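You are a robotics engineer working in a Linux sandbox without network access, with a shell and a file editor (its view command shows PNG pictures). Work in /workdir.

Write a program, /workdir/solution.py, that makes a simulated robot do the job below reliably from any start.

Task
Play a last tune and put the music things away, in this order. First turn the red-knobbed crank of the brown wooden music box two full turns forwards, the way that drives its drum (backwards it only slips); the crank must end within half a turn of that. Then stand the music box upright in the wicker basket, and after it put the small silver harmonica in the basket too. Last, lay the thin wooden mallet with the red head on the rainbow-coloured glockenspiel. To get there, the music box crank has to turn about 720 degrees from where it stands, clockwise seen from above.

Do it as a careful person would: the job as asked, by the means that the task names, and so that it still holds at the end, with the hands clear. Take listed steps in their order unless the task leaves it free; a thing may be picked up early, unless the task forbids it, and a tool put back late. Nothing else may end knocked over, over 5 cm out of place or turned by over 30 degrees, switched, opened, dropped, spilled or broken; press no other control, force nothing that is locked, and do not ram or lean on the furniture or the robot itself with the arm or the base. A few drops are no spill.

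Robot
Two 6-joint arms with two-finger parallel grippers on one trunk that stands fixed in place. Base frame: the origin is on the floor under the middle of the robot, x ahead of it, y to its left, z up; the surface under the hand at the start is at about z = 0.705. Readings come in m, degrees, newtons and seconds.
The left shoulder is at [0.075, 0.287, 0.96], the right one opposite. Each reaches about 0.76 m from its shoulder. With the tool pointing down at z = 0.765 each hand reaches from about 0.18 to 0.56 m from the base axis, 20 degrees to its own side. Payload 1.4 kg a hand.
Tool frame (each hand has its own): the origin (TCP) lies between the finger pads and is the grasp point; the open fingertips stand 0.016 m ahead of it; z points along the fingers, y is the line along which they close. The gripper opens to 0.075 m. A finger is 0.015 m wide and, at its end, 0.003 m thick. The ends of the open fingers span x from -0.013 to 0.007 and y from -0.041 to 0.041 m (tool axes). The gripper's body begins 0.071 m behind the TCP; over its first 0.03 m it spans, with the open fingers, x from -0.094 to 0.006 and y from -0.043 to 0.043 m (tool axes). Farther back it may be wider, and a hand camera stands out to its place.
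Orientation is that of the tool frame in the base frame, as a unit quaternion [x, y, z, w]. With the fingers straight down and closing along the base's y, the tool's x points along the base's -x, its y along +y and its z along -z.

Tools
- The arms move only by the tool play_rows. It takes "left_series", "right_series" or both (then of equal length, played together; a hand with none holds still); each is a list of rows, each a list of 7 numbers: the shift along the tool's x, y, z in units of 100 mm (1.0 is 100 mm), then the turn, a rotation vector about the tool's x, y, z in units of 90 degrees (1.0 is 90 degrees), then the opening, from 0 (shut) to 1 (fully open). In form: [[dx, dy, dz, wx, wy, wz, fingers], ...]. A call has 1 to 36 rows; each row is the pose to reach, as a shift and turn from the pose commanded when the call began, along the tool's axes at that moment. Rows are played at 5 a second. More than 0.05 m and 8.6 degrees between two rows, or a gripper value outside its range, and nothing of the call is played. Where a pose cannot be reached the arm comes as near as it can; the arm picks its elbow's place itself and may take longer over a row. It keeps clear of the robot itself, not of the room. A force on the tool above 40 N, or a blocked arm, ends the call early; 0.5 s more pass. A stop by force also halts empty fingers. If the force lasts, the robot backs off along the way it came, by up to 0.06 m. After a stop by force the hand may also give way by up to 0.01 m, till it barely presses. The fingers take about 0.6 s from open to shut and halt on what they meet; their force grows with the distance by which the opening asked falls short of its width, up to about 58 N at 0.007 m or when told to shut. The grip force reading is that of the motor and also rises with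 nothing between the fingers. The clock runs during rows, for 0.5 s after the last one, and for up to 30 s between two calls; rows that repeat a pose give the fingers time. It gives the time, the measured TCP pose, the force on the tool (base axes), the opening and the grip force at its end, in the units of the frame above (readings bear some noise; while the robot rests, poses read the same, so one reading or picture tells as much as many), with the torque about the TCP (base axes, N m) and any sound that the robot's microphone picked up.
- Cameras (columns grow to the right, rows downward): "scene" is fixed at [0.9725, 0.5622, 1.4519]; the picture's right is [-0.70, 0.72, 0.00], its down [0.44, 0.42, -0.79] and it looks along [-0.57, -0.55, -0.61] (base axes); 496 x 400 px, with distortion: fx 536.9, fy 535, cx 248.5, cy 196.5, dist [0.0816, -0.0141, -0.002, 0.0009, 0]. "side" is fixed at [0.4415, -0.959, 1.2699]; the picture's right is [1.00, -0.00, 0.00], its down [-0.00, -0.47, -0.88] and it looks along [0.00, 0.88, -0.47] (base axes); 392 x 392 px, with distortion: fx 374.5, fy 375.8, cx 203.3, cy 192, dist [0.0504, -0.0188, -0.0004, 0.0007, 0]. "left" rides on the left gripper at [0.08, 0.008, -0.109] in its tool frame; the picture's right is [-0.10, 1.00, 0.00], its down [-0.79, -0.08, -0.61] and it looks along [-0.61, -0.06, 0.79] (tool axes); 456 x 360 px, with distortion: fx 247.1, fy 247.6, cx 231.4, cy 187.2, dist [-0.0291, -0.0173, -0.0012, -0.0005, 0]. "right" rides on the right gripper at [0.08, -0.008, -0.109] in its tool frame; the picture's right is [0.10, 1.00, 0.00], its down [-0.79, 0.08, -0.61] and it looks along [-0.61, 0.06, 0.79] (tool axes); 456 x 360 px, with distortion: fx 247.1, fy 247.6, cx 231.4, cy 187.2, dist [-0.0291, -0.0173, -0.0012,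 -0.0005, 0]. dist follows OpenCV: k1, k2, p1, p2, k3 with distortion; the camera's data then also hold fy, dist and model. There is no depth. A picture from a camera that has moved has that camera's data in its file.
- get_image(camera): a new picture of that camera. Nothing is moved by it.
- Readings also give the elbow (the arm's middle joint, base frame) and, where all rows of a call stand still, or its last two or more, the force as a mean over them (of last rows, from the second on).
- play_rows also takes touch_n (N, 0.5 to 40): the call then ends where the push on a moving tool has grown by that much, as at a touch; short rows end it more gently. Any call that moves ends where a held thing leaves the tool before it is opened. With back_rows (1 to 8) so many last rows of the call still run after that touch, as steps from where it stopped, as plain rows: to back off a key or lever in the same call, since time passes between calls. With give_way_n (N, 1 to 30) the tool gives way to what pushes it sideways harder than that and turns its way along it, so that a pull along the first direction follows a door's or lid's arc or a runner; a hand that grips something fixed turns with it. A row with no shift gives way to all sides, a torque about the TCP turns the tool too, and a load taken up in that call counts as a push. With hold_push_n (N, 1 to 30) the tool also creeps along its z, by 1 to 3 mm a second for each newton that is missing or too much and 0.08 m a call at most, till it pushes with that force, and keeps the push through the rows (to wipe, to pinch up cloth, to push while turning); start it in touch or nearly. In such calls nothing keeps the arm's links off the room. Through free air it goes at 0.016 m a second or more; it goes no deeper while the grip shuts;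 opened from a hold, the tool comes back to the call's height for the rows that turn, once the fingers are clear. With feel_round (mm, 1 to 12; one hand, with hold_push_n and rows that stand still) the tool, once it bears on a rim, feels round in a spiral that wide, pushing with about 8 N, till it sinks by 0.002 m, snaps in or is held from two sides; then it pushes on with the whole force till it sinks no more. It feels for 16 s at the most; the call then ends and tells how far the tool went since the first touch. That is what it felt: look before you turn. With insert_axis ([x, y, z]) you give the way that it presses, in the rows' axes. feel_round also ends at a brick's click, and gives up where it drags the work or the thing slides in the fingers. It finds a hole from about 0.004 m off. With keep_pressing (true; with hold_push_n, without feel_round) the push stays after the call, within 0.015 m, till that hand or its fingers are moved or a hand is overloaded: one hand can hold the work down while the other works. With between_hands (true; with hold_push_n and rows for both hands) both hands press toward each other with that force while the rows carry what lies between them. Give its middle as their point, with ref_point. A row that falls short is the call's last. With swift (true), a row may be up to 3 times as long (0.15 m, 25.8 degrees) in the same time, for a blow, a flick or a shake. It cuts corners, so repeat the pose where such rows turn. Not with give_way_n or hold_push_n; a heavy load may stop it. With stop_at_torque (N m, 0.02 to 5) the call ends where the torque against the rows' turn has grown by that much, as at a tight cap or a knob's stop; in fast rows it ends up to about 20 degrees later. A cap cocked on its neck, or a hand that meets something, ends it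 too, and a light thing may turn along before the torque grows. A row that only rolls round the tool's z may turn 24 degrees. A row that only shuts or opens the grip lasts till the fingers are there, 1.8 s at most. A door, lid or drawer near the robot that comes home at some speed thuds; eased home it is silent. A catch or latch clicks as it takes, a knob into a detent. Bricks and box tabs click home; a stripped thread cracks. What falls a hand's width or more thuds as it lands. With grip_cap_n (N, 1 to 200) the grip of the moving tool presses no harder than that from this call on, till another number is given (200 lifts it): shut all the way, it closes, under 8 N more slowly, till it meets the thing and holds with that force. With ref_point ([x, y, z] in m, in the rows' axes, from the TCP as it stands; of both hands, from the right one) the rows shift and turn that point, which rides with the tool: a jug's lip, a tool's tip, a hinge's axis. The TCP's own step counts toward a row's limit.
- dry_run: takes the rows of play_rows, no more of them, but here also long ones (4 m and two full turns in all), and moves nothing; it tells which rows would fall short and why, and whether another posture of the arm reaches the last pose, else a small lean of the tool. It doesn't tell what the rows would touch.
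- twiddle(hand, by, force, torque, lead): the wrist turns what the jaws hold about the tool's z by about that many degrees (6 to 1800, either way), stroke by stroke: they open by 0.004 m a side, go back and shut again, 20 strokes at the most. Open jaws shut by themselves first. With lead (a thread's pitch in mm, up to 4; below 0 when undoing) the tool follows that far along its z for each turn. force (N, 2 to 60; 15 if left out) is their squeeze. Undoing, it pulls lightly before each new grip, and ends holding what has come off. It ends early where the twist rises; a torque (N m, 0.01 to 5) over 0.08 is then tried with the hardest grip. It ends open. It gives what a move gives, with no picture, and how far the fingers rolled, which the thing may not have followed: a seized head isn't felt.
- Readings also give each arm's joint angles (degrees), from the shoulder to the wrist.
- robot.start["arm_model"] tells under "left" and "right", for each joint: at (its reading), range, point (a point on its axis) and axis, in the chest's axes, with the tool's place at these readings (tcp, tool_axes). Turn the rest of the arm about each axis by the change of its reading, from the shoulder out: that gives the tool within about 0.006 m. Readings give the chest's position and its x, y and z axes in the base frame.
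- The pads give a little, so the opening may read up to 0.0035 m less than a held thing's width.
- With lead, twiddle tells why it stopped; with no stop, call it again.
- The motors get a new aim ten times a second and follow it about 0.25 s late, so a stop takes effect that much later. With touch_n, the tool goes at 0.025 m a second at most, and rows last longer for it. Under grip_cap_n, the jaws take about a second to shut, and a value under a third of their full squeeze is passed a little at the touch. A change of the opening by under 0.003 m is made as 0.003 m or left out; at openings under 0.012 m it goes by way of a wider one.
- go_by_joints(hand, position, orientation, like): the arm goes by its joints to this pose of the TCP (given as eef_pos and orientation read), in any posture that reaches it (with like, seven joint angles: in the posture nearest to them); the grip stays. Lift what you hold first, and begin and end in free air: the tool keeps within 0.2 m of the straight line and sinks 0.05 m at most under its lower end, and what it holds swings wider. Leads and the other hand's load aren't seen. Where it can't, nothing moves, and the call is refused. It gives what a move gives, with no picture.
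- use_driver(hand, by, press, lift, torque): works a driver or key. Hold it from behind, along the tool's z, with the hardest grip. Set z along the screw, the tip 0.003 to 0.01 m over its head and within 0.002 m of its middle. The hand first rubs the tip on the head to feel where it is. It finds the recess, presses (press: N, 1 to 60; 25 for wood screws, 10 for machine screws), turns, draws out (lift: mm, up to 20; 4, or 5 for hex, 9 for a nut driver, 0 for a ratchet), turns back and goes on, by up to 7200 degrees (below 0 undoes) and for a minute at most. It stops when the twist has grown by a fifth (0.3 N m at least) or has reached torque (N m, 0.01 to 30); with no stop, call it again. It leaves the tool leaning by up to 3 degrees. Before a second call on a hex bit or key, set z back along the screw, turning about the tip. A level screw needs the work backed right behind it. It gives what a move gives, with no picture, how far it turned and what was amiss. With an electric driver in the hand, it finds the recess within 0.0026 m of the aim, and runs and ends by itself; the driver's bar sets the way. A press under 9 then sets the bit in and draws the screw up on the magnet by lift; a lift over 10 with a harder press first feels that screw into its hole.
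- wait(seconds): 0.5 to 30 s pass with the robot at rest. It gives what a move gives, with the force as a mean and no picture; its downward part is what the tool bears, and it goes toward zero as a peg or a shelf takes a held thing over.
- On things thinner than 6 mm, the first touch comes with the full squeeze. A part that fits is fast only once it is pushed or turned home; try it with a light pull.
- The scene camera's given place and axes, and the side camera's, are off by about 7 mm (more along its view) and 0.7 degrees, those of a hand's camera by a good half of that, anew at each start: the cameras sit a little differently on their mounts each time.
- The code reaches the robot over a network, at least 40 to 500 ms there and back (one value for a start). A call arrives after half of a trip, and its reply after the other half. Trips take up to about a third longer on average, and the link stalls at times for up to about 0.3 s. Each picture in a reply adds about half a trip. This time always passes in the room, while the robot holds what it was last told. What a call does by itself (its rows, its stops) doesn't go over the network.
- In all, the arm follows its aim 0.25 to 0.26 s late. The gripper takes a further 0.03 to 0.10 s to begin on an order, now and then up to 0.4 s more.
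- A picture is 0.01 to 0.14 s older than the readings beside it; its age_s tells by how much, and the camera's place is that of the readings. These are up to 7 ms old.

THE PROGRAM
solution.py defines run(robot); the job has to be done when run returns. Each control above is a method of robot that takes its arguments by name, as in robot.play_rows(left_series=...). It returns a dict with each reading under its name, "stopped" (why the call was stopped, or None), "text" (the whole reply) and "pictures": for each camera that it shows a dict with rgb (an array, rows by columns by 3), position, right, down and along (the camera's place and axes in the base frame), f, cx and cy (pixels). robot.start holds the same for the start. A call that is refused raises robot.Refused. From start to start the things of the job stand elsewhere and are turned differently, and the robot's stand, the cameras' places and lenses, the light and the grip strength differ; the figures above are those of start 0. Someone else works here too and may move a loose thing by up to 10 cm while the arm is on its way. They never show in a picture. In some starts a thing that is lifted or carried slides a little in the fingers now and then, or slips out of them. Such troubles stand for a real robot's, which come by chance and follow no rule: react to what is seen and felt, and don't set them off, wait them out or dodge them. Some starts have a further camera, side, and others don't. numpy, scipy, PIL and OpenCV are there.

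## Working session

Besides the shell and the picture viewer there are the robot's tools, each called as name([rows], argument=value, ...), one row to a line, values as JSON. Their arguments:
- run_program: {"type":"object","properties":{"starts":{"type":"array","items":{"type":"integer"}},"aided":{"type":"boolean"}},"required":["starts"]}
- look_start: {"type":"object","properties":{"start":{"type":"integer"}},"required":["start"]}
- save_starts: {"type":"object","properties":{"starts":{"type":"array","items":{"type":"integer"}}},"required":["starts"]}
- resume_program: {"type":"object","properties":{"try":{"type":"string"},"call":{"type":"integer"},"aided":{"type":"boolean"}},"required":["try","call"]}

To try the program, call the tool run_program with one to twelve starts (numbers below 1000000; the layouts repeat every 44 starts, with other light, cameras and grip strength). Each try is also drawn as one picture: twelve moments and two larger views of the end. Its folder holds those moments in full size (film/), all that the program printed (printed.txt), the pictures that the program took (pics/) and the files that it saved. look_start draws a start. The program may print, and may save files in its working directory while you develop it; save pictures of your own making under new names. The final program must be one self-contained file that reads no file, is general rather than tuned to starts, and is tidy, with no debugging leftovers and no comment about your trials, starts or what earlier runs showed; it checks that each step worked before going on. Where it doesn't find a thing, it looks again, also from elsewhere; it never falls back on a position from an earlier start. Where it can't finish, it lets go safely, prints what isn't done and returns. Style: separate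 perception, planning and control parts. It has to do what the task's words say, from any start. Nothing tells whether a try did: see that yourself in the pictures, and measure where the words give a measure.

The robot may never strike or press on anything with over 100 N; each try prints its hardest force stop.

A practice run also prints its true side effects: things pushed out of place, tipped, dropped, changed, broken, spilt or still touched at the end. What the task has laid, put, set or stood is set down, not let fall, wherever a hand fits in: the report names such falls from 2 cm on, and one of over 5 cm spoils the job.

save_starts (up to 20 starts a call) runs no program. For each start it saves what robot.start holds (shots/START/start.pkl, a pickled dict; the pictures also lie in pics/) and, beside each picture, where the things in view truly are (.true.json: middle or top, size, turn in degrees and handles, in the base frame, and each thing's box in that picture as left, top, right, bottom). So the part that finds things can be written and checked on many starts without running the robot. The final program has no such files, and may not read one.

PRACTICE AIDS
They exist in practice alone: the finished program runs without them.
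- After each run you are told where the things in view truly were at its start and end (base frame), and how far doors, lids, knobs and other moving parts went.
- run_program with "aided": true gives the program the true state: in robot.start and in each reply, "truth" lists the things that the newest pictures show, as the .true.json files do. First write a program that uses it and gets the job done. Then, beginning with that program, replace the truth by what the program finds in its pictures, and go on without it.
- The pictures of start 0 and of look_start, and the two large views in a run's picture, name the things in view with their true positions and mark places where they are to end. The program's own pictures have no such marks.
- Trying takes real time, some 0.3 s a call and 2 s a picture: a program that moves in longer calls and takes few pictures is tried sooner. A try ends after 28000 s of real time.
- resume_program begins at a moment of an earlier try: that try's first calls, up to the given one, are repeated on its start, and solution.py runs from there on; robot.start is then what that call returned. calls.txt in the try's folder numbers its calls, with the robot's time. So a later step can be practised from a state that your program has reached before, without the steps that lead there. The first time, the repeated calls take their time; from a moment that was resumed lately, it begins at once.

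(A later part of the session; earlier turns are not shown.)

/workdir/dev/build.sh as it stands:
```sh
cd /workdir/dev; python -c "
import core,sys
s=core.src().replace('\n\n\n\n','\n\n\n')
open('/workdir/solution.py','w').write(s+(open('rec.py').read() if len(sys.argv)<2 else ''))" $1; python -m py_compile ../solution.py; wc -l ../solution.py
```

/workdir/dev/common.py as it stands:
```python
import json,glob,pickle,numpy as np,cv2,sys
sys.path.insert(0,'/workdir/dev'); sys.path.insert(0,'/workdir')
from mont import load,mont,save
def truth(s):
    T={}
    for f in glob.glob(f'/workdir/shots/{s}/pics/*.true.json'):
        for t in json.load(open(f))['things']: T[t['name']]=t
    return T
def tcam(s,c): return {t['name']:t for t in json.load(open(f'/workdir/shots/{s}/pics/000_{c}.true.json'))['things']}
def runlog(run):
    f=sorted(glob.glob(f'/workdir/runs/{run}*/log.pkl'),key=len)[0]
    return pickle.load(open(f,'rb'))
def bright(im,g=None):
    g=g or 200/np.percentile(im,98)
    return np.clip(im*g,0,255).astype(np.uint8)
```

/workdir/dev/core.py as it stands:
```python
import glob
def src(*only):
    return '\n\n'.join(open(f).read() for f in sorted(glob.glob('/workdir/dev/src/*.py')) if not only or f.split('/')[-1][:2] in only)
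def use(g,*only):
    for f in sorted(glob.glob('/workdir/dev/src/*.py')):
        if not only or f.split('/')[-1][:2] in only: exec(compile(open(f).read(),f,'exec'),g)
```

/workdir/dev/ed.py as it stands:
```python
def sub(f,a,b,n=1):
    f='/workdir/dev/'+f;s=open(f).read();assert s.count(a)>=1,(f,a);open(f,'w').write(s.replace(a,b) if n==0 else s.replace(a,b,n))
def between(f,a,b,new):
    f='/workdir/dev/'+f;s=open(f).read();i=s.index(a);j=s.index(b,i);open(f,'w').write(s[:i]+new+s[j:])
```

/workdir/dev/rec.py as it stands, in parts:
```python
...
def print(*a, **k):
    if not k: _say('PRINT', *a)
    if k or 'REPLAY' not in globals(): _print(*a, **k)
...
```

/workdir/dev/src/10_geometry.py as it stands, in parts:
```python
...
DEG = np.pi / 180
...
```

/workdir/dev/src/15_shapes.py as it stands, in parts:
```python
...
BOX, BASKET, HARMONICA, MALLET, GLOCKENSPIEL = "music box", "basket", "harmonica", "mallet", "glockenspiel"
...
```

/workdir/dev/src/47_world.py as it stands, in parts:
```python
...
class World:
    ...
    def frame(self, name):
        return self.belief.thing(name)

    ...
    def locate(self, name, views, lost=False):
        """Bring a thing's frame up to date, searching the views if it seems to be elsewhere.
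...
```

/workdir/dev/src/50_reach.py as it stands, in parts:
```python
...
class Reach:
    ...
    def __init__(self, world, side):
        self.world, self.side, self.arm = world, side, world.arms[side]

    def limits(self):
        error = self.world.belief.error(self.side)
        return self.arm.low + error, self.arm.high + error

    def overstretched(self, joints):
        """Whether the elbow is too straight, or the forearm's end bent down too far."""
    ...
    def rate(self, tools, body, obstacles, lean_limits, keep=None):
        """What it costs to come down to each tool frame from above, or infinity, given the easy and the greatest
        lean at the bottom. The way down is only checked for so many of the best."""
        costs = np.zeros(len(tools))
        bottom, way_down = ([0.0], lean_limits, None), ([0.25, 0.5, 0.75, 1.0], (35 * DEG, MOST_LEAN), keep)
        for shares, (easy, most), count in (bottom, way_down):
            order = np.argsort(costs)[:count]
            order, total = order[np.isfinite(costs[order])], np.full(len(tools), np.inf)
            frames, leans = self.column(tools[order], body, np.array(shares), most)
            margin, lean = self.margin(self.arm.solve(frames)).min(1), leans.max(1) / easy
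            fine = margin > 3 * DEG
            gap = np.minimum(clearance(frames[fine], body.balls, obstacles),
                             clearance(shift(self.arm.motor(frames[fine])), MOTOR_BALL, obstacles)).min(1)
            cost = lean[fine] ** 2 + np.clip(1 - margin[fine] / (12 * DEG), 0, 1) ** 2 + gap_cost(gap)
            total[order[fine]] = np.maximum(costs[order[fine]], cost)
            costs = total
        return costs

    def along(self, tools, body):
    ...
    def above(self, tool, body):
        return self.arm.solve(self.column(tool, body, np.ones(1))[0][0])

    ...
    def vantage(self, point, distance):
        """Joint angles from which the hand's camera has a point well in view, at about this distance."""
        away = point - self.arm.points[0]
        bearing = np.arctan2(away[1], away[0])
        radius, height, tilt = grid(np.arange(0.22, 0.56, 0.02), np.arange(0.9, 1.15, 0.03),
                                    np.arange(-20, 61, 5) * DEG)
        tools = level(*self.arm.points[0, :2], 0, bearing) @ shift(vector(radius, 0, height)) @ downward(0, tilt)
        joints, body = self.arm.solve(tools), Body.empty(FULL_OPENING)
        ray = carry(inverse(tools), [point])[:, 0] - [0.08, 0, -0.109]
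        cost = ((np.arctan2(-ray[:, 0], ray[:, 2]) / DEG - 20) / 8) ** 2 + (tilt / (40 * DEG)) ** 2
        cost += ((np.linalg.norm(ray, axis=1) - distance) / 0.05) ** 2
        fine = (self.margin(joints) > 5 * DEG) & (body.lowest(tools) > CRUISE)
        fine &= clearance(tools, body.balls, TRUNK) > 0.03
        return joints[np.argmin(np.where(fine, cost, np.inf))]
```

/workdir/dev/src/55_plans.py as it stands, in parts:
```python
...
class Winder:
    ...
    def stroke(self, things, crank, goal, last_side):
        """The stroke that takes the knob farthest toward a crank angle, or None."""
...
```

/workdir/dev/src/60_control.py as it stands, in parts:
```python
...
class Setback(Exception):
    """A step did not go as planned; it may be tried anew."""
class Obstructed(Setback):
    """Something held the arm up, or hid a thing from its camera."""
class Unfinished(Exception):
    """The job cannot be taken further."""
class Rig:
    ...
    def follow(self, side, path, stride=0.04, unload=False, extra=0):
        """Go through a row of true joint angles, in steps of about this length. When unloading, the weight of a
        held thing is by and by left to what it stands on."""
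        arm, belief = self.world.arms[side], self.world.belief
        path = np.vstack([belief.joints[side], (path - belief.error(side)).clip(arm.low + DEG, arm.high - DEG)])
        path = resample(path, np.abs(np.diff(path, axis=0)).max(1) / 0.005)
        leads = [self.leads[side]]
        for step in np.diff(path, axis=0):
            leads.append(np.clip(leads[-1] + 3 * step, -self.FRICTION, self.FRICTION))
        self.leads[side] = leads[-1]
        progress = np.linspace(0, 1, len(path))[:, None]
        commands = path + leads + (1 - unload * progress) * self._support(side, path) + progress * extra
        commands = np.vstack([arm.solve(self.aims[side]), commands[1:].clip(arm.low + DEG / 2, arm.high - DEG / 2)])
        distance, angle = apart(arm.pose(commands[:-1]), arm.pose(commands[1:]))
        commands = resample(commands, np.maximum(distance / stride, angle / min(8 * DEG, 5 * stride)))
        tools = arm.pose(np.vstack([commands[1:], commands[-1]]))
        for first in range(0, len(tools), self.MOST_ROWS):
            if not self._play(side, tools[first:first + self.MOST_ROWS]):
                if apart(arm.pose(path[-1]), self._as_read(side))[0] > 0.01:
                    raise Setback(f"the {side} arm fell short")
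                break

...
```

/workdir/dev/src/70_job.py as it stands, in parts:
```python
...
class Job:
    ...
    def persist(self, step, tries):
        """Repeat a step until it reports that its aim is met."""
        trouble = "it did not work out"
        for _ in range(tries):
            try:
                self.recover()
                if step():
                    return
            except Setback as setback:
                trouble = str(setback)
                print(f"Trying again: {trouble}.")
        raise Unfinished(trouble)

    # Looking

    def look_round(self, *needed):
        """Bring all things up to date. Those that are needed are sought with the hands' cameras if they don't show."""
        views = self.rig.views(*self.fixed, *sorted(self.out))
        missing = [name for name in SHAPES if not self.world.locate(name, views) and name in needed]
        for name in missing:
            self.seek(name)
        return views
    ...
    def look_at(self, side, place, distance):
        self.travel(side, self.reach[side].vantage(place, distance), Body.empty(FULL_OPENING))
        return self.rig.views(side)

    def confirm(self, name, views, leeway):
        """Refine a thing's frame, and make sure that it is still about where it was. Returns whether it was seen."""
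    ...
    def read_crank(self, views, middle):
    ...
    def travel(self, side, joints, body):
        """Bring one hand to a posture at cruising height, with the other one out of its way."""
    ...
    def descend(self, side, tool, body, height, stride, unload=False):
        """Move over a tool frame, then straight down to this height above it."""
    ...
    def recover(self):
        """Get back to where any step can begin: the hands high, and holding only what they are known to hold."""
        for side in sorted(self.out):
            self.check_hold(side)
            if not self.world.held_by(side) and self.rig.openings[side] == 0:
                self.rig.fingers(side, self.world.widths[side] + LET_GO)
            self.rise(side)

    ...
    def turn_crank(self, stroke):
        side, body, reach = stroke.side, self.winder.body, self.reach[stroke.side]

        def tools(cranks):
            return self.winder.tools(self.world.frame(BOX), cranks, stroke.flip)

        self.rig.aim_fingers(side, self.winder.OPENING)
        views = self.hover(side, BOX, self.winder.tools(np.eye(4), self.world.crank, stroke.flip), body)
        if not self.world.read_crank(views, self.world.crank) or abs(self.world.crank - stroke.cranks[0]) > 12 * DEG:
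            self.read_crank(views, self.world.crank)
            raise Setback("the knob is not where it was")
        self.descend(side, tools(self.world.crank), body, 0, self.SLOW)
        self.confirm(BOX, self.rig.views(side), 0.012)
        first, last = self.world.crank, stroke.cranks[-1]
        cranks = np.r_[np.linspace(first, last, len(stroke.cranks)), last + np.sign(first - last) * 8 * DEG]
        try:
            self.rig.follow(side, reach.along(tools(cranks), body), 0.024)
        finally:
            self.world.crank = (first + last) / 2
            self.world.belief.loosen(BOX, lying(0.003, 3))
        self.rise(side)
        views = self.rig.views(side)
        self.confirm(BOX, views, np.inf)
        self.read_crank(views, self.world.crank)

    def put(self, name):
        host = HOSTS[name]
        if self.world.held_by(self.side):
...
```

```bash
cd /workdir/dev; cat > e7.py <<'EOF'
from ed import *
f='src/50_reach.py'
sub(f,'''        self.world, self.side, self.arm = world, side, world.arms[side]
''','''        self.world, self.side, self.arm = world, side, world.arms[side]
        self.variety, self.random = 0, np.random.default_rng(0)

    def varied(self, costs):
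        """Costs with some chance added, so that a choice that keeps failing gives way to another."""
        return costs + self.variety * self.random.random(len(costs))
''')
sub(f,"            costs = total\n        return costs\n","            costs = total\n        return self.varied(costs)\n")
sub(f,"np.where(fine, cost, np.inf))]","np.where(fine, self.varied(cost), np.inf))]")
sub('src/60_control.py','raise Setback(f"the {side} arm fell short")','raise Obstructed(f"the {side} arm fell short")')
f='src/70_job.py'
between(f,'''        """Repeat a step until it reports''','    # Looking','''        """Repeat a step until it reports that its aim is met. Setbacks in a row make the plans vary."""
        trouble, setbacks = "it did not work out", 0
        for _ in range(tries):
            for reach in self.reach.values():
                reach.variety = np.clip(setbacks - 2, 0, 4)
            try:
                self.recover()
                if step():
                    return
                setbacks = 0
            except Setback as setback:
                trouble, setbacks = str(setback), setbacks + 1
                print(f"Trying again: {trouble}.")
        raise Unfinished(trouble)

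''')
between(f,'''        if not self.world.read_crank(views, self.world.crank) or abs''','''        self.descend(side, tools(self''','''        self.read_crank(views, self.world.crank)
        if abs(self.world.crank - stroke.cranks[0]) > 12 * DEG:
            raise Setback("the knob is not where it was")
        self.travel(side, reach.above(tools(self.world.crank), body), body)
''')
sub(f,'''        self.confirm(BOX, views, np.inf)
        self.read_crank(views, self.world.crank)
''','''        self.confirm(BOX, views, np.inf)
        self.read_crank(views, self.world.crank)
        if abs(self.world.crank - first) < 3 * DEG:
            raise Setback("the knob did not follow the fingers")
''')
EOF
python e7.py; bash build.sh; bash par.sh fake.py 43 2 17 13; sed -n '/def read_crank(self, views, middle):/,/Moving/p' src/70_job.py
```

```text
2108 ../solution.py
2 l-203 l-376 l-567 l-720 musi l0:2.4 harm l26:5.2 mall r1:0.1 calls 76 rows 868 26s
13 r-144 r-311 r-502 r-669 r-720 bask l26:0.0 musi l4:1.1 harm l6:2.0 bask l27:0.0 mall r1:1.0 calls 108 rows 1043 17s
17 l-155 l-323 l-514 l-681 l-720 musi l0:1.3 harm l1:0.6 mall r0:1.0 calls 83 rows 875 5s
43 r-167 r-335 r-526 r-697 r-720 bask l1:0.0 musi r2:5.8 musi l4:2.9 harm l21:3.1 bask l70:1.9 mall r0:0.1 calls 125 rows 1240 26s
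    def read_crank(self, views, middle):
        for _ in range(2):
            if self.world.read_crank(views, middle):
                return
            views = self.look_at(self.side, self.world.frame(BOX)[:3, 3], 0.3) + self.rig.views(*self.fixed)
            if not self.world.locate(BOX, views, lost=True):
                self.seek(BOX)
        raise Setback("the knob did not show")

    # Moving
```

```bash
cd /workdir/dev; cat > e7.py <<'EOF'
from ed import *
f='src/70_job.py'
between(f,'''    def read_crank(self, views''','''    # Moving''','''    def read_crank(self, views, middle):
        """Read the crank's angle in these views, else from a closer look."""
        if not self.world.read_crank(views, middle):
            views = self.look_at(self.side, self.world.frame(BOX)[:3, 3], 0.3) + self.rig.views(*self.fixed)
            if not (self.world.locate(BOX, views, lost=True) and self.world.read_crank(views, middle)):
                raise Setback("the knob did not show")

''')
EOF
python e7.py; bash build.sh
```

```text
2106 ../solution.py
```

run_program(starts=[1055,1101,1102,1108,1109,1115,1123,1124,1127,1140,1143])

```text
start 1055: the program ran to its end; ended at 384 s after 223 calls; force stops 0; side effects: none; picture: runs/025_start1055/film.png
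truly, at the start (base frame, m): music box crank middle [0.578, -0.012, 0.812], turned to -0.0 degrees (shut 0.0, open 360.0); music box middle [0.589, -0.07, 0.744], turned 90.0 degrees; basket top [0.739, 0.312, 0.713], turned -151.0 degrees; harmonica middle [0.424, 0.121, 0.715], turned 164.0 degrees; wicker basket middle [0.739, 0.312, 0.77], turned -151.0 degrees; glockenspiel mallet middle [0.433, -0.246, 0.713], turned -69.0 degrees; toy glockenspiel middle [0.609, -0.29, 0.718], turned -90.0 degrees; music box drum middle [0.578, -0.077, 0.769], turned to 0.0 degrees (shut 0.0, open 360.0)
truly, at the end (base frame, m): music box crank middle [0.646, 0.227, 0.82], turned to 726.4 degrees (shut 0.0, open 360.0); music box middle [0.693, 0.262, 0.752], turned -150.0 degrees; basket top [0.742, 0.305, 0.713], turned -151.0 degrees; harmonica middle [0.794, 0.361, 0.723], turned -167.0 degrees; wicker basket middle [0.742, 0.305, 0.77], turned -151.0 degrees; glockenspiel mallet middle [0.606, -0.273, 0.738], turned -90.0 degrees; toy glockenspiel middle [0.609, -0.29, 0.718], turned -90.0 degrees
truly, parts that move: music box crank turns from 0 (shut) to 360 (open) degrees: -0 at the start, -0.8 to 728 on the way, 726.4 at the end; music box drum turns from 0 (shut) to 360 (open) degrees: 0 at the start, 0 to 40.6 on the way, 40.6 at the end; left birch drawer slides from 0 (shut) to 304 (open) mm: 0 at the start, 0 to 0 on the way, 0 at the end; top grey drawer slides from 0 (shut) to 296 (open) mm: 0 at the start, 0 to 0 on the way, 0 at the end; shape sorter lid turns from 0 (shut) to 115 (open) degrees: -0 at the start, -0 to -0 on the way, -0 at the end
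Trying again: the music box is not where it was.

start 1101: the program ran to its end; ended at 426 s after 227 calls; force stops 0; side effects: none; picture: runs/025_start1101/film.png
truly, at the start (base frame, m): music box crank middle [0.624, 0.038, 0.812], turned to -0.0 degrees (shut 0.0, open 360.0); music box middle [0.635, -0.02, 0.744], turned 90.0 degrees; basket top [0.82, 0.282, 0.713], turned -26.0 degrees; harmonica middle [0.374, 0.313, 0.715], turned 146.0 degrees; wicker basket middle [0.82, 0.282, 0.77], turned -26.0 degrees; glockenspiel mallet middle [0.511, -0.15, 0.713], turned 70.0 degrees; toy glockenspiel middle [0.655, -0.24, 0.718], turned -90.0 degrees; music box drum middle [0.624, -0.027, 0.769], turned to 0.0 degrees (shut 0.0, open 360.0)
truly, at the end (base frame, m): music box crank middle [0.902, 0.208, 0.82], turned to 711.0 degrees (shut 0.0, open 360.0); music box middle [0.843, 0.22, 0.752], turned -26.0 degrees; basket top [0.815, 0.27, 0.713], turned -28.0 degrees; harmonica middle [0.75, 0.345, 0.723], turned -104.0 degrees; wicker basket middle [0.815, 0.27, 0.77], turned -28.0 degrees; glockenspiel mallet middle [0.657, -0.222, 0.738], turned -91.0 degrees; toy glockenspiel middle [0.655, -0.24, 0.718], turned -90.0 degrees
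truly, parts that move: music box crank turns from 0 (shut) to 360 (open) degrees: -0 at the start, -0 to 715.6 on the way, 711 at the end; music box drum turns from 0 (shut) to 360 (open) degrees: 0 at the start, 0 to 39.8 on the way, 39.8 at the end; left birch drawer slides from 0 (shut) to 304 (open) mm: 0 at the start, 0 to 0 on the way, 0 at the end; middle birch drawer slides from 0 (shut) to 304 (open) mm: 0 at the start, 0 to 0 on the way, 0 at the end; shape sorter lid turns from 0 (shut) to 115 (open) degrees: -0 at the start, -0 to -0 on the way, -0 at the end

start 1102: the program ran to its end; ended at 307 s after 160 calls; force stops 0; side effects: none; picture: runs/025_start1102/film.png
truly, at the start (base frame, m): music box crank middle [0.45, 0.228, 0.812], turned to -0.0 degrees (shut 0.0, open 360.0); music box middle [0.463, 0.17, 0.744], turned 92.0 degrees; basket top [0.6, 0.435, 0.713], turned 0.0 degrees; harmonica middle [0.375, 0.489, 0.715], turned 78.0 degrees; wicker basket middle [0.6, 0.435, 0.77], turned 0.0 degrees; glockenspiel mallet middle [0.421, -0.153, 0.713], turned -74.0 degrees; toy glockenspiel middle [0.56, -0.105, 0.718], turned -90.0 degrees; middle birch drawer middle [0.481, -0.328, 0.591], slid to 0.0 (shut 0.0, open 0.304); music box drum middle [0.452, 0.163, 0.769], turned to 0.0 degrees (shut 0.0, open 360.0); green hexagon block middle [0.708, -0.164, 0.724], turned -39.0 degrees; yellow triangle block middle [0.735, -0.108, 0.724], turned -56.0 degrees; blue cylinder block middle [0.708, -0.058, 0.724], turned -73.0 degrees
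truly, at the end (base frame, m): music box crank middle [0.479, 0.435, 0.82], turned to 712.2 degrees (shut 0.0, open 360.0); music box middle [0.537, 0.451, 0.752], turned -179.0 degrees; harmonica middle [0.677, 0.403, 0.723], turned 14.0 degrees; wicker basket middle [0.6, 0.435, 0.77], turned 0.0 degrees; glockenspiel mallet middle [0.564, -0.124, 0.738], turned 91.0 degrees; toy glockenspiel middle [0.56, -0.105, 0.718], turned -90.0 degrees; music box drum middle [0.544, 0.44, 0.777], turned to 39.9 degrees (shut 0.0, open 360.0)
truly, parts that move: music box crank turns from 0 (shut) to 360 (open) degrees: -0 at the start, -21.6 to 717.6 on the way, 712.2 at the end; middle birch drawer slides from 0 (shut) to 304 (open) mm: 0 at the start, 0 to 0 on the way, 0 at the end; music box drum turns from 0 (shut) to 360 (open) degrees: 0 at the start, 0 to 39.9 on the way, 39.9 at the end; left birch drawer slides from 0 (shut) to 304 (open) mm: 0 at the start, 0 to 0 on the way, 0 at the end; top grey drawer slides from 0 (shut) to 296 (open) mm: 0 at the start, 0 to 0 on the way, 0 at the end; middle grey drawer slides from 0 (shut) to 296 (open) mm: 0 at the start, 0 to 0 on the way, 0 at the end; shape sorter lid turns from 0 (shut) to 115 (open) degrees: -0 at the start, -0 to -0 on the way, -0 at the end
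Trying again: the music box is not where it was.
Trying again: the knob is not where it was.

start 1108: the program ran to its end; ended at 441 s after 218 calls; force stops 0; side effects: none; picture: runs/025_start1108/film.png
truly, at the start (base frame, m): music box crank middle [0.534, -0.102, 0.812], turned to -0.0 degrees (shut 0.0, open 360.0); music box middle [0.569, -0.15, 0.744], turned 115.0 degrees; basket top [0.686, 0.213, 0.713], turned -75.0 degrees; harmonica middle [0.366, 0.143, 0.715], turned -80.0 degrees; wicker basket middle [0.686, 0.213, 0.77], turned -75.0 degrees; glockenspiel mallet middle [0.421, -0.248, 0.713], turned -82.0 degrees; toy glockenspiel middle [0.562, -0.426, 0.718], turned -66.0 degrees; music box drum middle [0.562, -0.161, 0.769], turned to 0.0 degrees (shut 0.0, open 360.0)
truly, at the end (base frame, m): music box crank middle [0.714, 0.322, 0.82], turned to 713.5 degrees (shut 0.0, open 360.0); music box middle [0.661, 0.293, 0.752], turned 15.0 degrees; basket top [0.685, 0.218, 0.713], turned -75.0 degrees; harmonica middle [0.665, 0.166, 0.723], turned -75.0 degrees; wicker basket middle [0.685, 0.218, 0.77], turned -75.0 degrees; glockenspiel mallet middle [0.57, -0.45, 0.738], turned 114.0 degrees; toy glockenspiel middle [0.562, -0.426, 0.718], turned -66.0 degrees
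truly, parts that move: music box crank turns from 0 (shut) to 360 (open) degrees: -0 at the start, -0 to 718.4 on the way, 713.5 at the end; music box drum turns from 0 (shut) to 360 (open) degrees: 0 at the start, 0 to 42.5 on the way, 42.5 at the end; middle birch drawer slides from 0 (shut) to 304 (open) mm: 0 at the start, 0 to 0 on the way, 0 at the end; left birch drawer slides from 0 (shut) to 304 (open) mm: 0 at the start, 0 to 0 on the way, 0 at the end; shape sorter lid turns from 0 (shut) to 115 (open) degrees: -0 at the start, -0 to -0 on the way, -0 at the end
Trying again: the left arm was stopped in row 7 (left hand): the held thing left the tool; the commanded pose is now the measured one.
Trying again: the music box left the fingers.

start 1109: the program ran to its end; ended at 375 s after 199 calls; force stops 0; side effects: none; picture: runs/025_start1109/film.png
truly, at the start (base frame, m): music box crank middle [0.45, -0.262, 0.812], turned to -0.0 degrees (shut 0.0, open 360.0); music box middle [0.503, -0.236, 0.744], turned -165.0 degrees; basket top [0.736, 0.156, 0.713], turned -80.0 degrees; harmonica middle [0.396, 0.044, 0.715], turned -95.0 degrees; wicker basket middle [0.736, 0.156, 0.77], turned -80.0 degrees; glockenspiel mallet middle [0.344, -0.24, 0.713], turned 73.0 degrees; toy glockenspiel middle [0.558, -0.46, 0.718], turned 61.0 degrees; music box drum middle [0.513, -0.245, 0.769], turned to 0.0 degrees (shut 0.0, open 360.0)
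truly, at the end (base frame, m): music box crank middle [0.745, 0.041, 0.82], turned to 710.0 degrees (shut 0.0, open 360.0); music box middle [0.719, 0.095, 0.752], turned -80.0 degrees; basket top [0.739, 0.159, 0.713], turned -82.0 degrees; harmonica middle [0.704, 0.229, 0.723], turned 97.0 degrees; wicker basket middle [0.739, 0.159, 0.77], turned -82.0 degrees; glockenspiel mallet middle [0.565, -0.446, 0.738], turned -120.0 degrees; toy glockenspiel middle [0.558, -0.46, 0.718], turned 61.0 degrees
truly, parts that move: music box crank turns from 0 (shut) to 360 (open) degrees: -0 at the start, -0 to 717.2 on the way, 710 at the end; music box drum turns from 0 (shut) to 360 (open) degrees: 0 at the start, 0 to 39.9 on the way, 39.9 at the end; middle birch drawer slides from 0 (shut) to 304 (open) mm: 0 at the start, 0 to 0 on the way, 0 at the end; shape sorter lid turns from 0 (shut) to 115 (open) degrees: -0 at the start, -0 to -0 on the way, -0 at the end; left birch drawer slides from 0 (shut) to 304 (open) mm: 0 at the start, 0 to 0 on the way, 0 at the end; table lamp switch slides from 0 (shut) to 2 (open) mm: -0 at the start, -0 to -0 on the way, -0 at the end; dial turns from 0 (shut) to 355 (open) degrees: 0 at the start, 0 to 0 on the way, 0 at the end

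start 1115: the program ran to its end; ended at 316 s after 147 calls; force stops 0; side effects: none; picture: runs/025_start1115/film.png
truly, at the start (base frame, m): music box crank middle [0.445, 0.067, 0.812], turned to -0.0 degrees (shut 0.0, open 360.0); music box middle [0.462, 0.124, 0.744], turned -117.0 degrees; basket top [0.5, 0.413, 0.713], turned 0.0 degrees; harmonica middle [0.249, 0.382, 0.715], turned -177.0 degrees; wicker basket middle [0.5, 0.413, 0.77], turned 0.0 degrees; glockenspiel mallet middle [0.272, -0.148, 0.713], turned 130.0 degrees; toy glockenspiel middle [0.449, -0.126, 0.718], turned -75.0 degrees; green hexagon block middle [0.608, -0.186, 0.724], turned -39.0 degrees; music box drum middle [0.475, 0.125, 0.769], turned to 0.0 degrees (shut 0.0, open 360.0); yellow triangle block middle [0.635, -0.13, 0.724], turned -56.0 degrees; blue cylinder block middle [0.608, -0.08, 0.724], turned -73.0 degrees; red cube block middle [0.63, -0.027, 0.721], turned -90.0 degrees; shape sorter lid middle [0.763, -0.102, 0.794], turned to -0.0 degrees (shut 0.0, open 115.0); blue stacking ring middle [0.585, 0.043, 0.714], turned -90.0 degrees; shape sorter box middle [0.765, -0.102, 0.747], turned -90.0 degrees
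truly, at the end (base frame, m): music box crank middle [0.413, 0.473, 0.82], turned to 721.9 degrees (shut 0.0, open 360.0); music box middle [0.424, 0.414, 0.752], turned 90.0 degrees; basket top [0.5, 0.413, 0.713], turned 0.0 degrees; harmonica middle [0.545, 0.383, 0.723], turned -133.0 degrees; wicker basket middle [0.5, 0.413, 0.77], turned 0.0 degrees; glockenspiel mallet middle [0.443, -0.109, 0.738], turned -75.0 degrees; toy glockenspiel middle [0.449, -0.126, 0.718], turned -75.0 degrees; music box drum middle [0.413, 0.407, 0.777], turned to 40.5 degrees (shut 0.0, open 360.0)
truly, parts that move: music box crank turns from 0 (shut) to 360 (open) degrees: -0 at the start, -0 to 727.4 on the way, 721.9 at the end; music box drum turns from 0 (shut) to 360 (open) degrees: 0 at the start, 0 to 40.5 on the way, 40.5 at the end; shape sorter lid turns from 0 (shut) to 115 (open) degrees: -0 at the start, -0 to -0 on the way, -0 at the end; left birch drawer slides from 0 (shut) to 304 (open) mm: 0 at the start, 0 to 0 on the way, 0 at the end; top grey drawer slides from 0 (shut) to 296 (open) mm: 0 at the start, 0 to 0 on the way, 0 at the end; middle birch drawer slides from 0 (shut) to 304 (open) mm: 0 at the start, 0 to 0 on the way, 0 at the end

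start 1123: the program ran to its end; ended at 196 s after 113 calls; force stops 0; side effects: music box was let fall 5 cm into its place; picture: runs/025_start1123/film.png
truly, at the start (base frame, m): music box crank middle [0.618, -0.012, 0.812], turned to -0.0 degrees (shut 0.0, open 360.0); music box middle [0.629, -0.07, 0.744], turned 90.0 degrees; basket top [0.625, 0.358, 0.713], turned 8.0 degrees; harmonica middle [0.362, 0.131, 0.715], turned -44.0 degrees; wicker basket middle [0.625, 0.358, 0.77], turned 8.0 degrees; glockenspiel mallet middle [0.403, -0.254, 0.713], turned -19.0 degrees; toy glockenspiel middle [0.649, -0.29, 0.718], turned -90.0 degrees
truly, at the end (base frame, m): music box crank middle [0.652, -0.001, 0.812], turned to 798.7 degrees (shut 0.0, open 360.0); music box middle [0.639, -0.038, 0.744], turned 97.0 degrees; basket top [0.625, 0.358, 0.713], turned 8.0 degrees; harmonica middle [0.362, 0.131, 0.715], turned -44.0 degrees; wicker basket middle [0.625, 0.358, 0.77], turned 8.0 degrees; glockenspiel mallet middle [0.403, -0.254, 0.713], turned -19.0 degrees; toy glockenspiel middle [0.649, -0.29, 0.718], turned -90.0 degrees
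truly, parts that move: music box crank turns from 0 (shut) to 360 (open) degrees: -0 at the start, -0 to 798.7 on the way, 798.7 at the end; music box drum turns from 0 (shut) to 360 (open) degrees: 0 at the start, 0 to 44.7 on the way, 44.7 at the end; left birch drawer slides from 0 (shut) to 304 (open) mm: 0 at the start, 0 to 0 on the way, 0 at the end; shape sorter lid turns from 0 (shut) to 115 (open) degrees: -0 at the start, -0 to -0 on the way, -0 at the end
Trying again: the right arm was stopped in row 7 (right hand): the held thing left the tool; the commanded pose is now the measured one.
Trying again: the music box left the fingers.
Trying again: the crank is out of reach.
Trying again: the crank is out of reach.
Trying again: the crank is out of reach.
Trying again: the crank is out of reach.
Trying again: the crank is out of reach.
Trying again: the crank is out of reach.
Trying again: the crank is out of reach.
Trying again: the crank is out of reach.
Trying again: the crank is out of reach.
Trying again: the crank is out of reach.
Trying again: the crank is out of reach.
Trying again: the crank is out of reach.
Trying again: the crank is out of reach.
Trying again: the crank is out of reach.
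Trying again: the crank is out of reach.
Trying again: the crank is out of reach.
Not done: standing the music box in the basket (the crank is out of reach).
Not done: putting the harmonica in the basket (it has to wait for standing the music box in the basket).
Not done: laying the mallet on the glockenspiel (it has to wait for standing the music box in the basket).

start 1124: the program ran to its end; ended at 435 s after 211 calls; force stops 0; side effects: none; picture: runs/025_start1124/film.png
truly, at the start (base frame, m): music box crank middle [0.611, -0.062, 0.812], turned to -0.0 degrees (shut 0.0, open 360.0); music box middle [0.622, -0.12, 0.744], turned 90.0 degrees; basket top [0.739, 0.238, 0.713], turned 167.0 degrees; harmonica middle [0.425, 0.205, 0.715], turned 58.0 degrees; wicker basket middle [0.739, 0.238, 0.77], turned 167.0 degrees; glockenspiel mallet middle [0.455, -0.428, 0.713], turned 117.0 degrees; toy glockenspiel middle [0.642, -0.34, 0.718], turned -90.0 degrees; music box drum middle [0.611, -0.127, 0.769], turned to 0.0 degrees (shut 0.0, open 360.0)
truly, at the end (base frame, m): music box crank middle [0.822, 0.248, 0.82], turned to 722.8 degrees (shut 0.0, open 360.0); music box middle [0.765, 0.236, 0.752], turned 3.0 degrees; basket top [0.748, 0.24, 0.713], turned 168.0 degrees; harmonica middle [0.653, 0.279, 0.723], turned 78.0 degrees; wicker basket middle [0.748, 0.24, 0.77], turned 168.0 degrees; glockenspiel mallet middle [0.64, -0.322, 0.738], turned -91.0 degrees; toy glockenspiel middle [0.642, -0.34, 0.718], turned -90.0 degrees
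truly, parts that move: music box crank turns from 0 (shut) to 360 (open) degrees: -0 at the start, -0 to 722.8 on the way, 722.8 at the end; music box drum turns from 0 (shut) to 360 (open) degrees: 0 at the start, 0 to 40.2 on the way, 40.2 at the end; left birch drawer slides from 0 (shut) to 304 (open) mm: 0 at the start, 0 to 0 on the way, 0 at the end; shape sorter lid turns from 0 (shut) to 115 (open) degrees: -0 at the start, -0 to -0 on the way, -0 at the end; top grey drawer slides from 0 (shut) to 296 (open) mm: 0 at the start, 0 to 0 on the way, 0 at the end; small spray bottle trigger turns from 0 (shut) to 20 (open) degrees: -0 at the start, -0 to -0 on the way, -0 at the end

start 1127: the program ran to its end; ended at 308 s after 157 calls; force stops 0; side effects: none; picture: runs/025_start1127/film.png
truly, at the start (base frame, m): music box crank middle [0.434, -0.205, 0.812], turned to -0.0 degrees (shut 0.0, open 360.0); music box middle [0.484, -0.237, 0.744], turned 136.0 degrees; basket top [0.649, 0.097, 0.713], turned 24.0 degrees; harmonica middle [0.357, 0.095, 0.715], turned -62.0 degrees; wicker basket middle [0.649, 0.097, 0.77], turned 24.0 degrees; glockenspiel mallet middle [0.302, -0.318, 0.713], turned 73.0 degrees; toy glockenspiel middle [0.486, -0.503, 0.718], turned 74.0 degrees; music box drum middle [0.481, -0.25, 0.769], turned to 0.0 degrees (shut 0.0, open 360.0)
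truly, at the end (base frame, m): music box crank middle [0.737, 0.147, 0.82], turned to 722.2 degrees (shut 0.0, open 360.0); music box middle [0.682, 0.127, 0.752], turned 10.0 degrees; harmonica middle [0.576, 0.063, 0.723], turned -34.0 degrees; wicker basket middle [0.649, 0.097, 0.77], turned 24.0 degrees; glockenspiel mallet middle [0.481, -0.52, 0.738], turned 73.0 degrees; toy glockenspiel middle [0.486, -0.503, 0.718], turned 74.0 degrees
truly, parts that move: music box crank turns from 0 (shut) to 360 (open) degrees: -0 at the start, -0 to 722.2 on the way, 722.2 at the end; music box drum turns from 0 (shut) to 360 (open) degrees: 0 at the start, 0 to 40.3 on the way, 40.3 at the end; middle birch drawer slides from 0 (shut) to 304 (open) mm: 0 at the start, 0 to 0 on the way, 0 at the end; left birch drawer slides from 0 (shut) to 304 (open) mm: 0 at the start, 0 to 0 on the way, 0 at the end; shape sorter lid turns from 0 (shut) to 115 (open) degrees: -0 at the start, -0 to -0 on the way, -0 at the end; small spray bottle trigger turns from 0 (shut) to 20 (open) degrees: -0 at the start, -0 to -0 on the way, -0 at the end; dial turns from 0 (shut) to 355 (open) degrees: 0 at the start, 0 to 0 on the way, 0 at the end

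start 1140: the program ran to its end; ended at 448 s after 241 calls; force stops 0; side effects: none; picture: runs/025_start1140/film.png
truly, at the start (base frame, m): music box crank middle [0.599, -0.062, 0.812], turned to -0.0 degrees (shut 0.0, open 360.0); music box middle [0.61, -0.12, 0.744], turned 90.0 degrees; harmonica middle [0.513, 0.059, 0.715], turned 140.0 degrees; wicker basket middle [0.796, 0.203, 0.77], turned -176.0 degrees; glockenspiel mallet middle [0.408, -0.275, 0.713], turned -167.0 degrees; toy glockenspiel middle [0.63, -0.34, 0.718], turned -90.0 degrees; music box drum middle [0.599, -0.127, 0.769], turned to 0.0 degrees (shut 0.0, open 360.0)
truly, at the end (base frame, m): music box crank middle [0.892, 0.255, 0.82], turned to 716.1 degrees (shut 0.0, open 360.0); music box middle [0.835, 0.238, 0.752], turned 4.0 degrees; basket top [0.799, 0.214, 0.713], turned -176.0 degrees; harmonica middle [0.713, 0.213, 0.723], turned -87.0 degrees; wicker basket middle [0.799, 0.214, 0.77], turned -176.0 degrees; glockenspiel mallet middle [0.63, -0.321, 0.738], turned -91.0 degrees; toy glockenspiel middle [0.63, -0.34, 0.718], turned -90.0 degrees
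truly, parts that move: music box crank turns from 0 (shut) to 360 (open) degrees: -0 at the start, -0 to 717.1 on the way, 716.1 at the end; music box drum turns from 0 (shut) to 360 (open) degrees: 0 at the start, 0 to 39.9 on the way, 39.9 at the end; left birch drawer slides from 0 (shut) to 304 (open) mm: 0 at the start, 0 to 0 on the way, 0 at the end; shape sorter lid turns from 0 (shut) to 115 (open) degrees: -0 at the start, -0 to -0 on the way, -0 at the end; small spray bottle trigger turns from 0 (shut) to 20 (open) degrees: -0 at the start, -0 to -0 on the way, -0 at the end
Trying again: the harmonica is not where it was.

start 1143: the program ran to its end; ended at 362 s after 195 calls; force stops 0; side effects: none; picture: runs/025_start1143/film.png
truly, at the start (base frame, m): music box crank middle [0.578, -0.012, 0.812], turned to -0.0 degrees (shut 0.0, open 360.0); music box middle [0.589, -0.07, 0.744], turned 90.0 degrees; basket top [0.739, 0.312, 0.713], turned -151.0 degrees; harmonica middle [0.424, 0.121, 0.715], turned 164.0 degrees; wicker basket middle [0.739, 0.312, 0.77], turned -151.0 degrees; glockenspiel mallet middle [0.433, -0.246, 0.713], turned -69.0 degrees; toy glockenspiel middle [0.609, -0.29, 0.718], turned -90.0 degrees; music box drum middle [0.578, -0.077, 0.769], turned to 0.0 degrees (shut 0.0, open 360.0)
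truly, at the end (base frame, m): music box crank middle [0.651, 0.223, 0.82], turned to 720.0 degrees (shut 0.0, open 360.0); music box middle [0.697, 0.261, 0.752], turned -151.0 degrees; basket top [0.741, 0.307, 0.713], turned -151.0 degrees; harmonica middle [0.805, 0.358, 0.723], turned -166.0 degrees; wicker basket middle [0.741, 0.307, 0.77], turned -151.0 degrees; glockenspiel mallet middle [0.609, -0.276, 0.738], turned -90.0 degrees; toy glockenspiel middle [0.609, -0.29, 0.718], turned -90.0 degrees
truly, parts that move: music box crank turns from 0 (shut) to 360 (open) degrees: -0 at the start, -0 to 725.1 on the way, 720 at the end; music box drum turns from 0 (shut) to 360 (open) degrees: 0 at the start, 0 to 40.4 on the way, 40.4 at the end; left birch drawer slides from 0 (shut) to 304 (open) mm: 0 at the start, 0 to 0 on the way, 0 at the end; middle birch drawer slides from 0 (shut) to 304 (open) mm: 0 at the start, 0 to 0 on the way, 0 at the end; top grey drawer slides from 0 (shut) to 296 (open) mm: 0 at the start, 0 to 0 on the way, 0 at the end; shape sorter lid turns from 0 (shut) to 115 (open) degrees: -0 at the start, -0 to -0 on the way, -0 at the end
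```

```bash
cd /workdir; n=$(grep -n "out of reach" runs/025_start1123/trace.txt | head -1 | cut -d: -f1); sed -n "$((n-34)),$((n+1))p" runs/025_start1123/trace.txt | grep -v -E "locate (harmo|malle|glock|baske)" | cut -c1-150; grep -n stroke runs/025_start1123/trace.txt | head -9; cd dev; timeout 550 python replay.py 025_start1123
```

```text
 42 follow r to (0.615 -0.017 0.819 -70) lean 27 el 38 off [-2, -1, -2] F [-7, -5, 1] w 0.0314 
 43 locate music ok (0.634 -0.066 0.706 91) ri 0.88/0.6  
 44 follow r to (0.625 -0.016 0.817 -90) lean 33 el 38 off [0, 2, 0] F [-3, -2, 0] w 0.0314 
 45 follow r to (0.624 -0.015 0.895 -89) lean 37 el 39 off [-1, 1, -7] F [1, -1, -2] w 0.0314 
 46 locate music ok (0.634 -0.065 0.706 91) ri 0.76/0.4  
 46 read_crank True -730 true None 
 49 locate music ok (0.634 -0.065 0.705 91) sc 0.64/0.8 si 0.84/1.0 ri 0.77/0.4  
 49 read_crank True -729 true None 
 49 basket_aid None [11s]
 49 transfer music box right g[3] cost 7.6 (0.401 -0.070 0.705 81) 
 50 follow r to (0.621 -0.040 0.890 -72) lean 56 el 36 off [-2, -2, -4] F [-14, -2, -1] w 0.0525 
 51 locate music UNSEEN (0.634 -0.064 0.705 91) ri 0.00/0.0  
 53 locate music ok (0.634 -0.064 0.705 90) ri 0.00/0.0 sc 0.67/0.9 si 0.79/0.9  
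 54 follow r to (0.622 -0.040 0.818 -76) lean 55 el 39 off [-3, 1, 0] F [-2, -1, 1] w 0.0525 
 55 locate music ok (0.634 -0.064 0.705 90) ri 0.59/0.4 +2  
 56 follow r to (0.622 -0.039 0.783 -77) lean 54 el 38 off [-3, 1, -1] F [-8, -2, 2] w 0.0525 
 57 locate music UNSEEN (0.635 -0.064 0.705 90) ri 0.49/0.4  
 59 locate music ok (0.635 -0.064 0.705 90) ri 0.50/0.4 sc 0.56/0.4 si 0.00/0.0 +3  
 60 follow r to (0.623 -0.040 0.783 -76) lean 54 el 39 off [-2, 0, -4] F [-2, 0, -1] w 0.0525 
 61 follow r to (0.623 -0.040 0.783 -76) lean 54 el 38 off [3, 1, 5] F [-2, 0, -2] w 0.0525 
 62 fingers right ask 0.0000 got 0.0303 
 63 PRINT Trying again: the right arm was stopped in row 7 (right hand): the held thing left the tool; the commanded pose is now the measured one.
 63 PRINT Trying again: the music box left the fingers.
 64 fingers right ask 0.0160 got 0.0159 
 67 locate music ok (0.645 -0.032 0.705 97) sc 0.67/1.0 si 0.84/1.0 ri 0.00/0.0  
 67 read_crank True -800 true None 
 67 PRINT Trying again: the crank is out of reach.
 70 locate music ok (0.646 -0.033 0.705 97) sc 0.66/1.0 si 0.84/1.0 ri 0.00/0.0  
12:  4 stroke right 3..-181 flip 0 
24: 13 stroke right -170..-354 flip 3 
35: 21 stroke right -332..-540 flip 0 
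46: 30 stroke right -532..-716 flip 3 
57: 38 stroke right -702..-734 flip 0 
025_start1123 115 112
```

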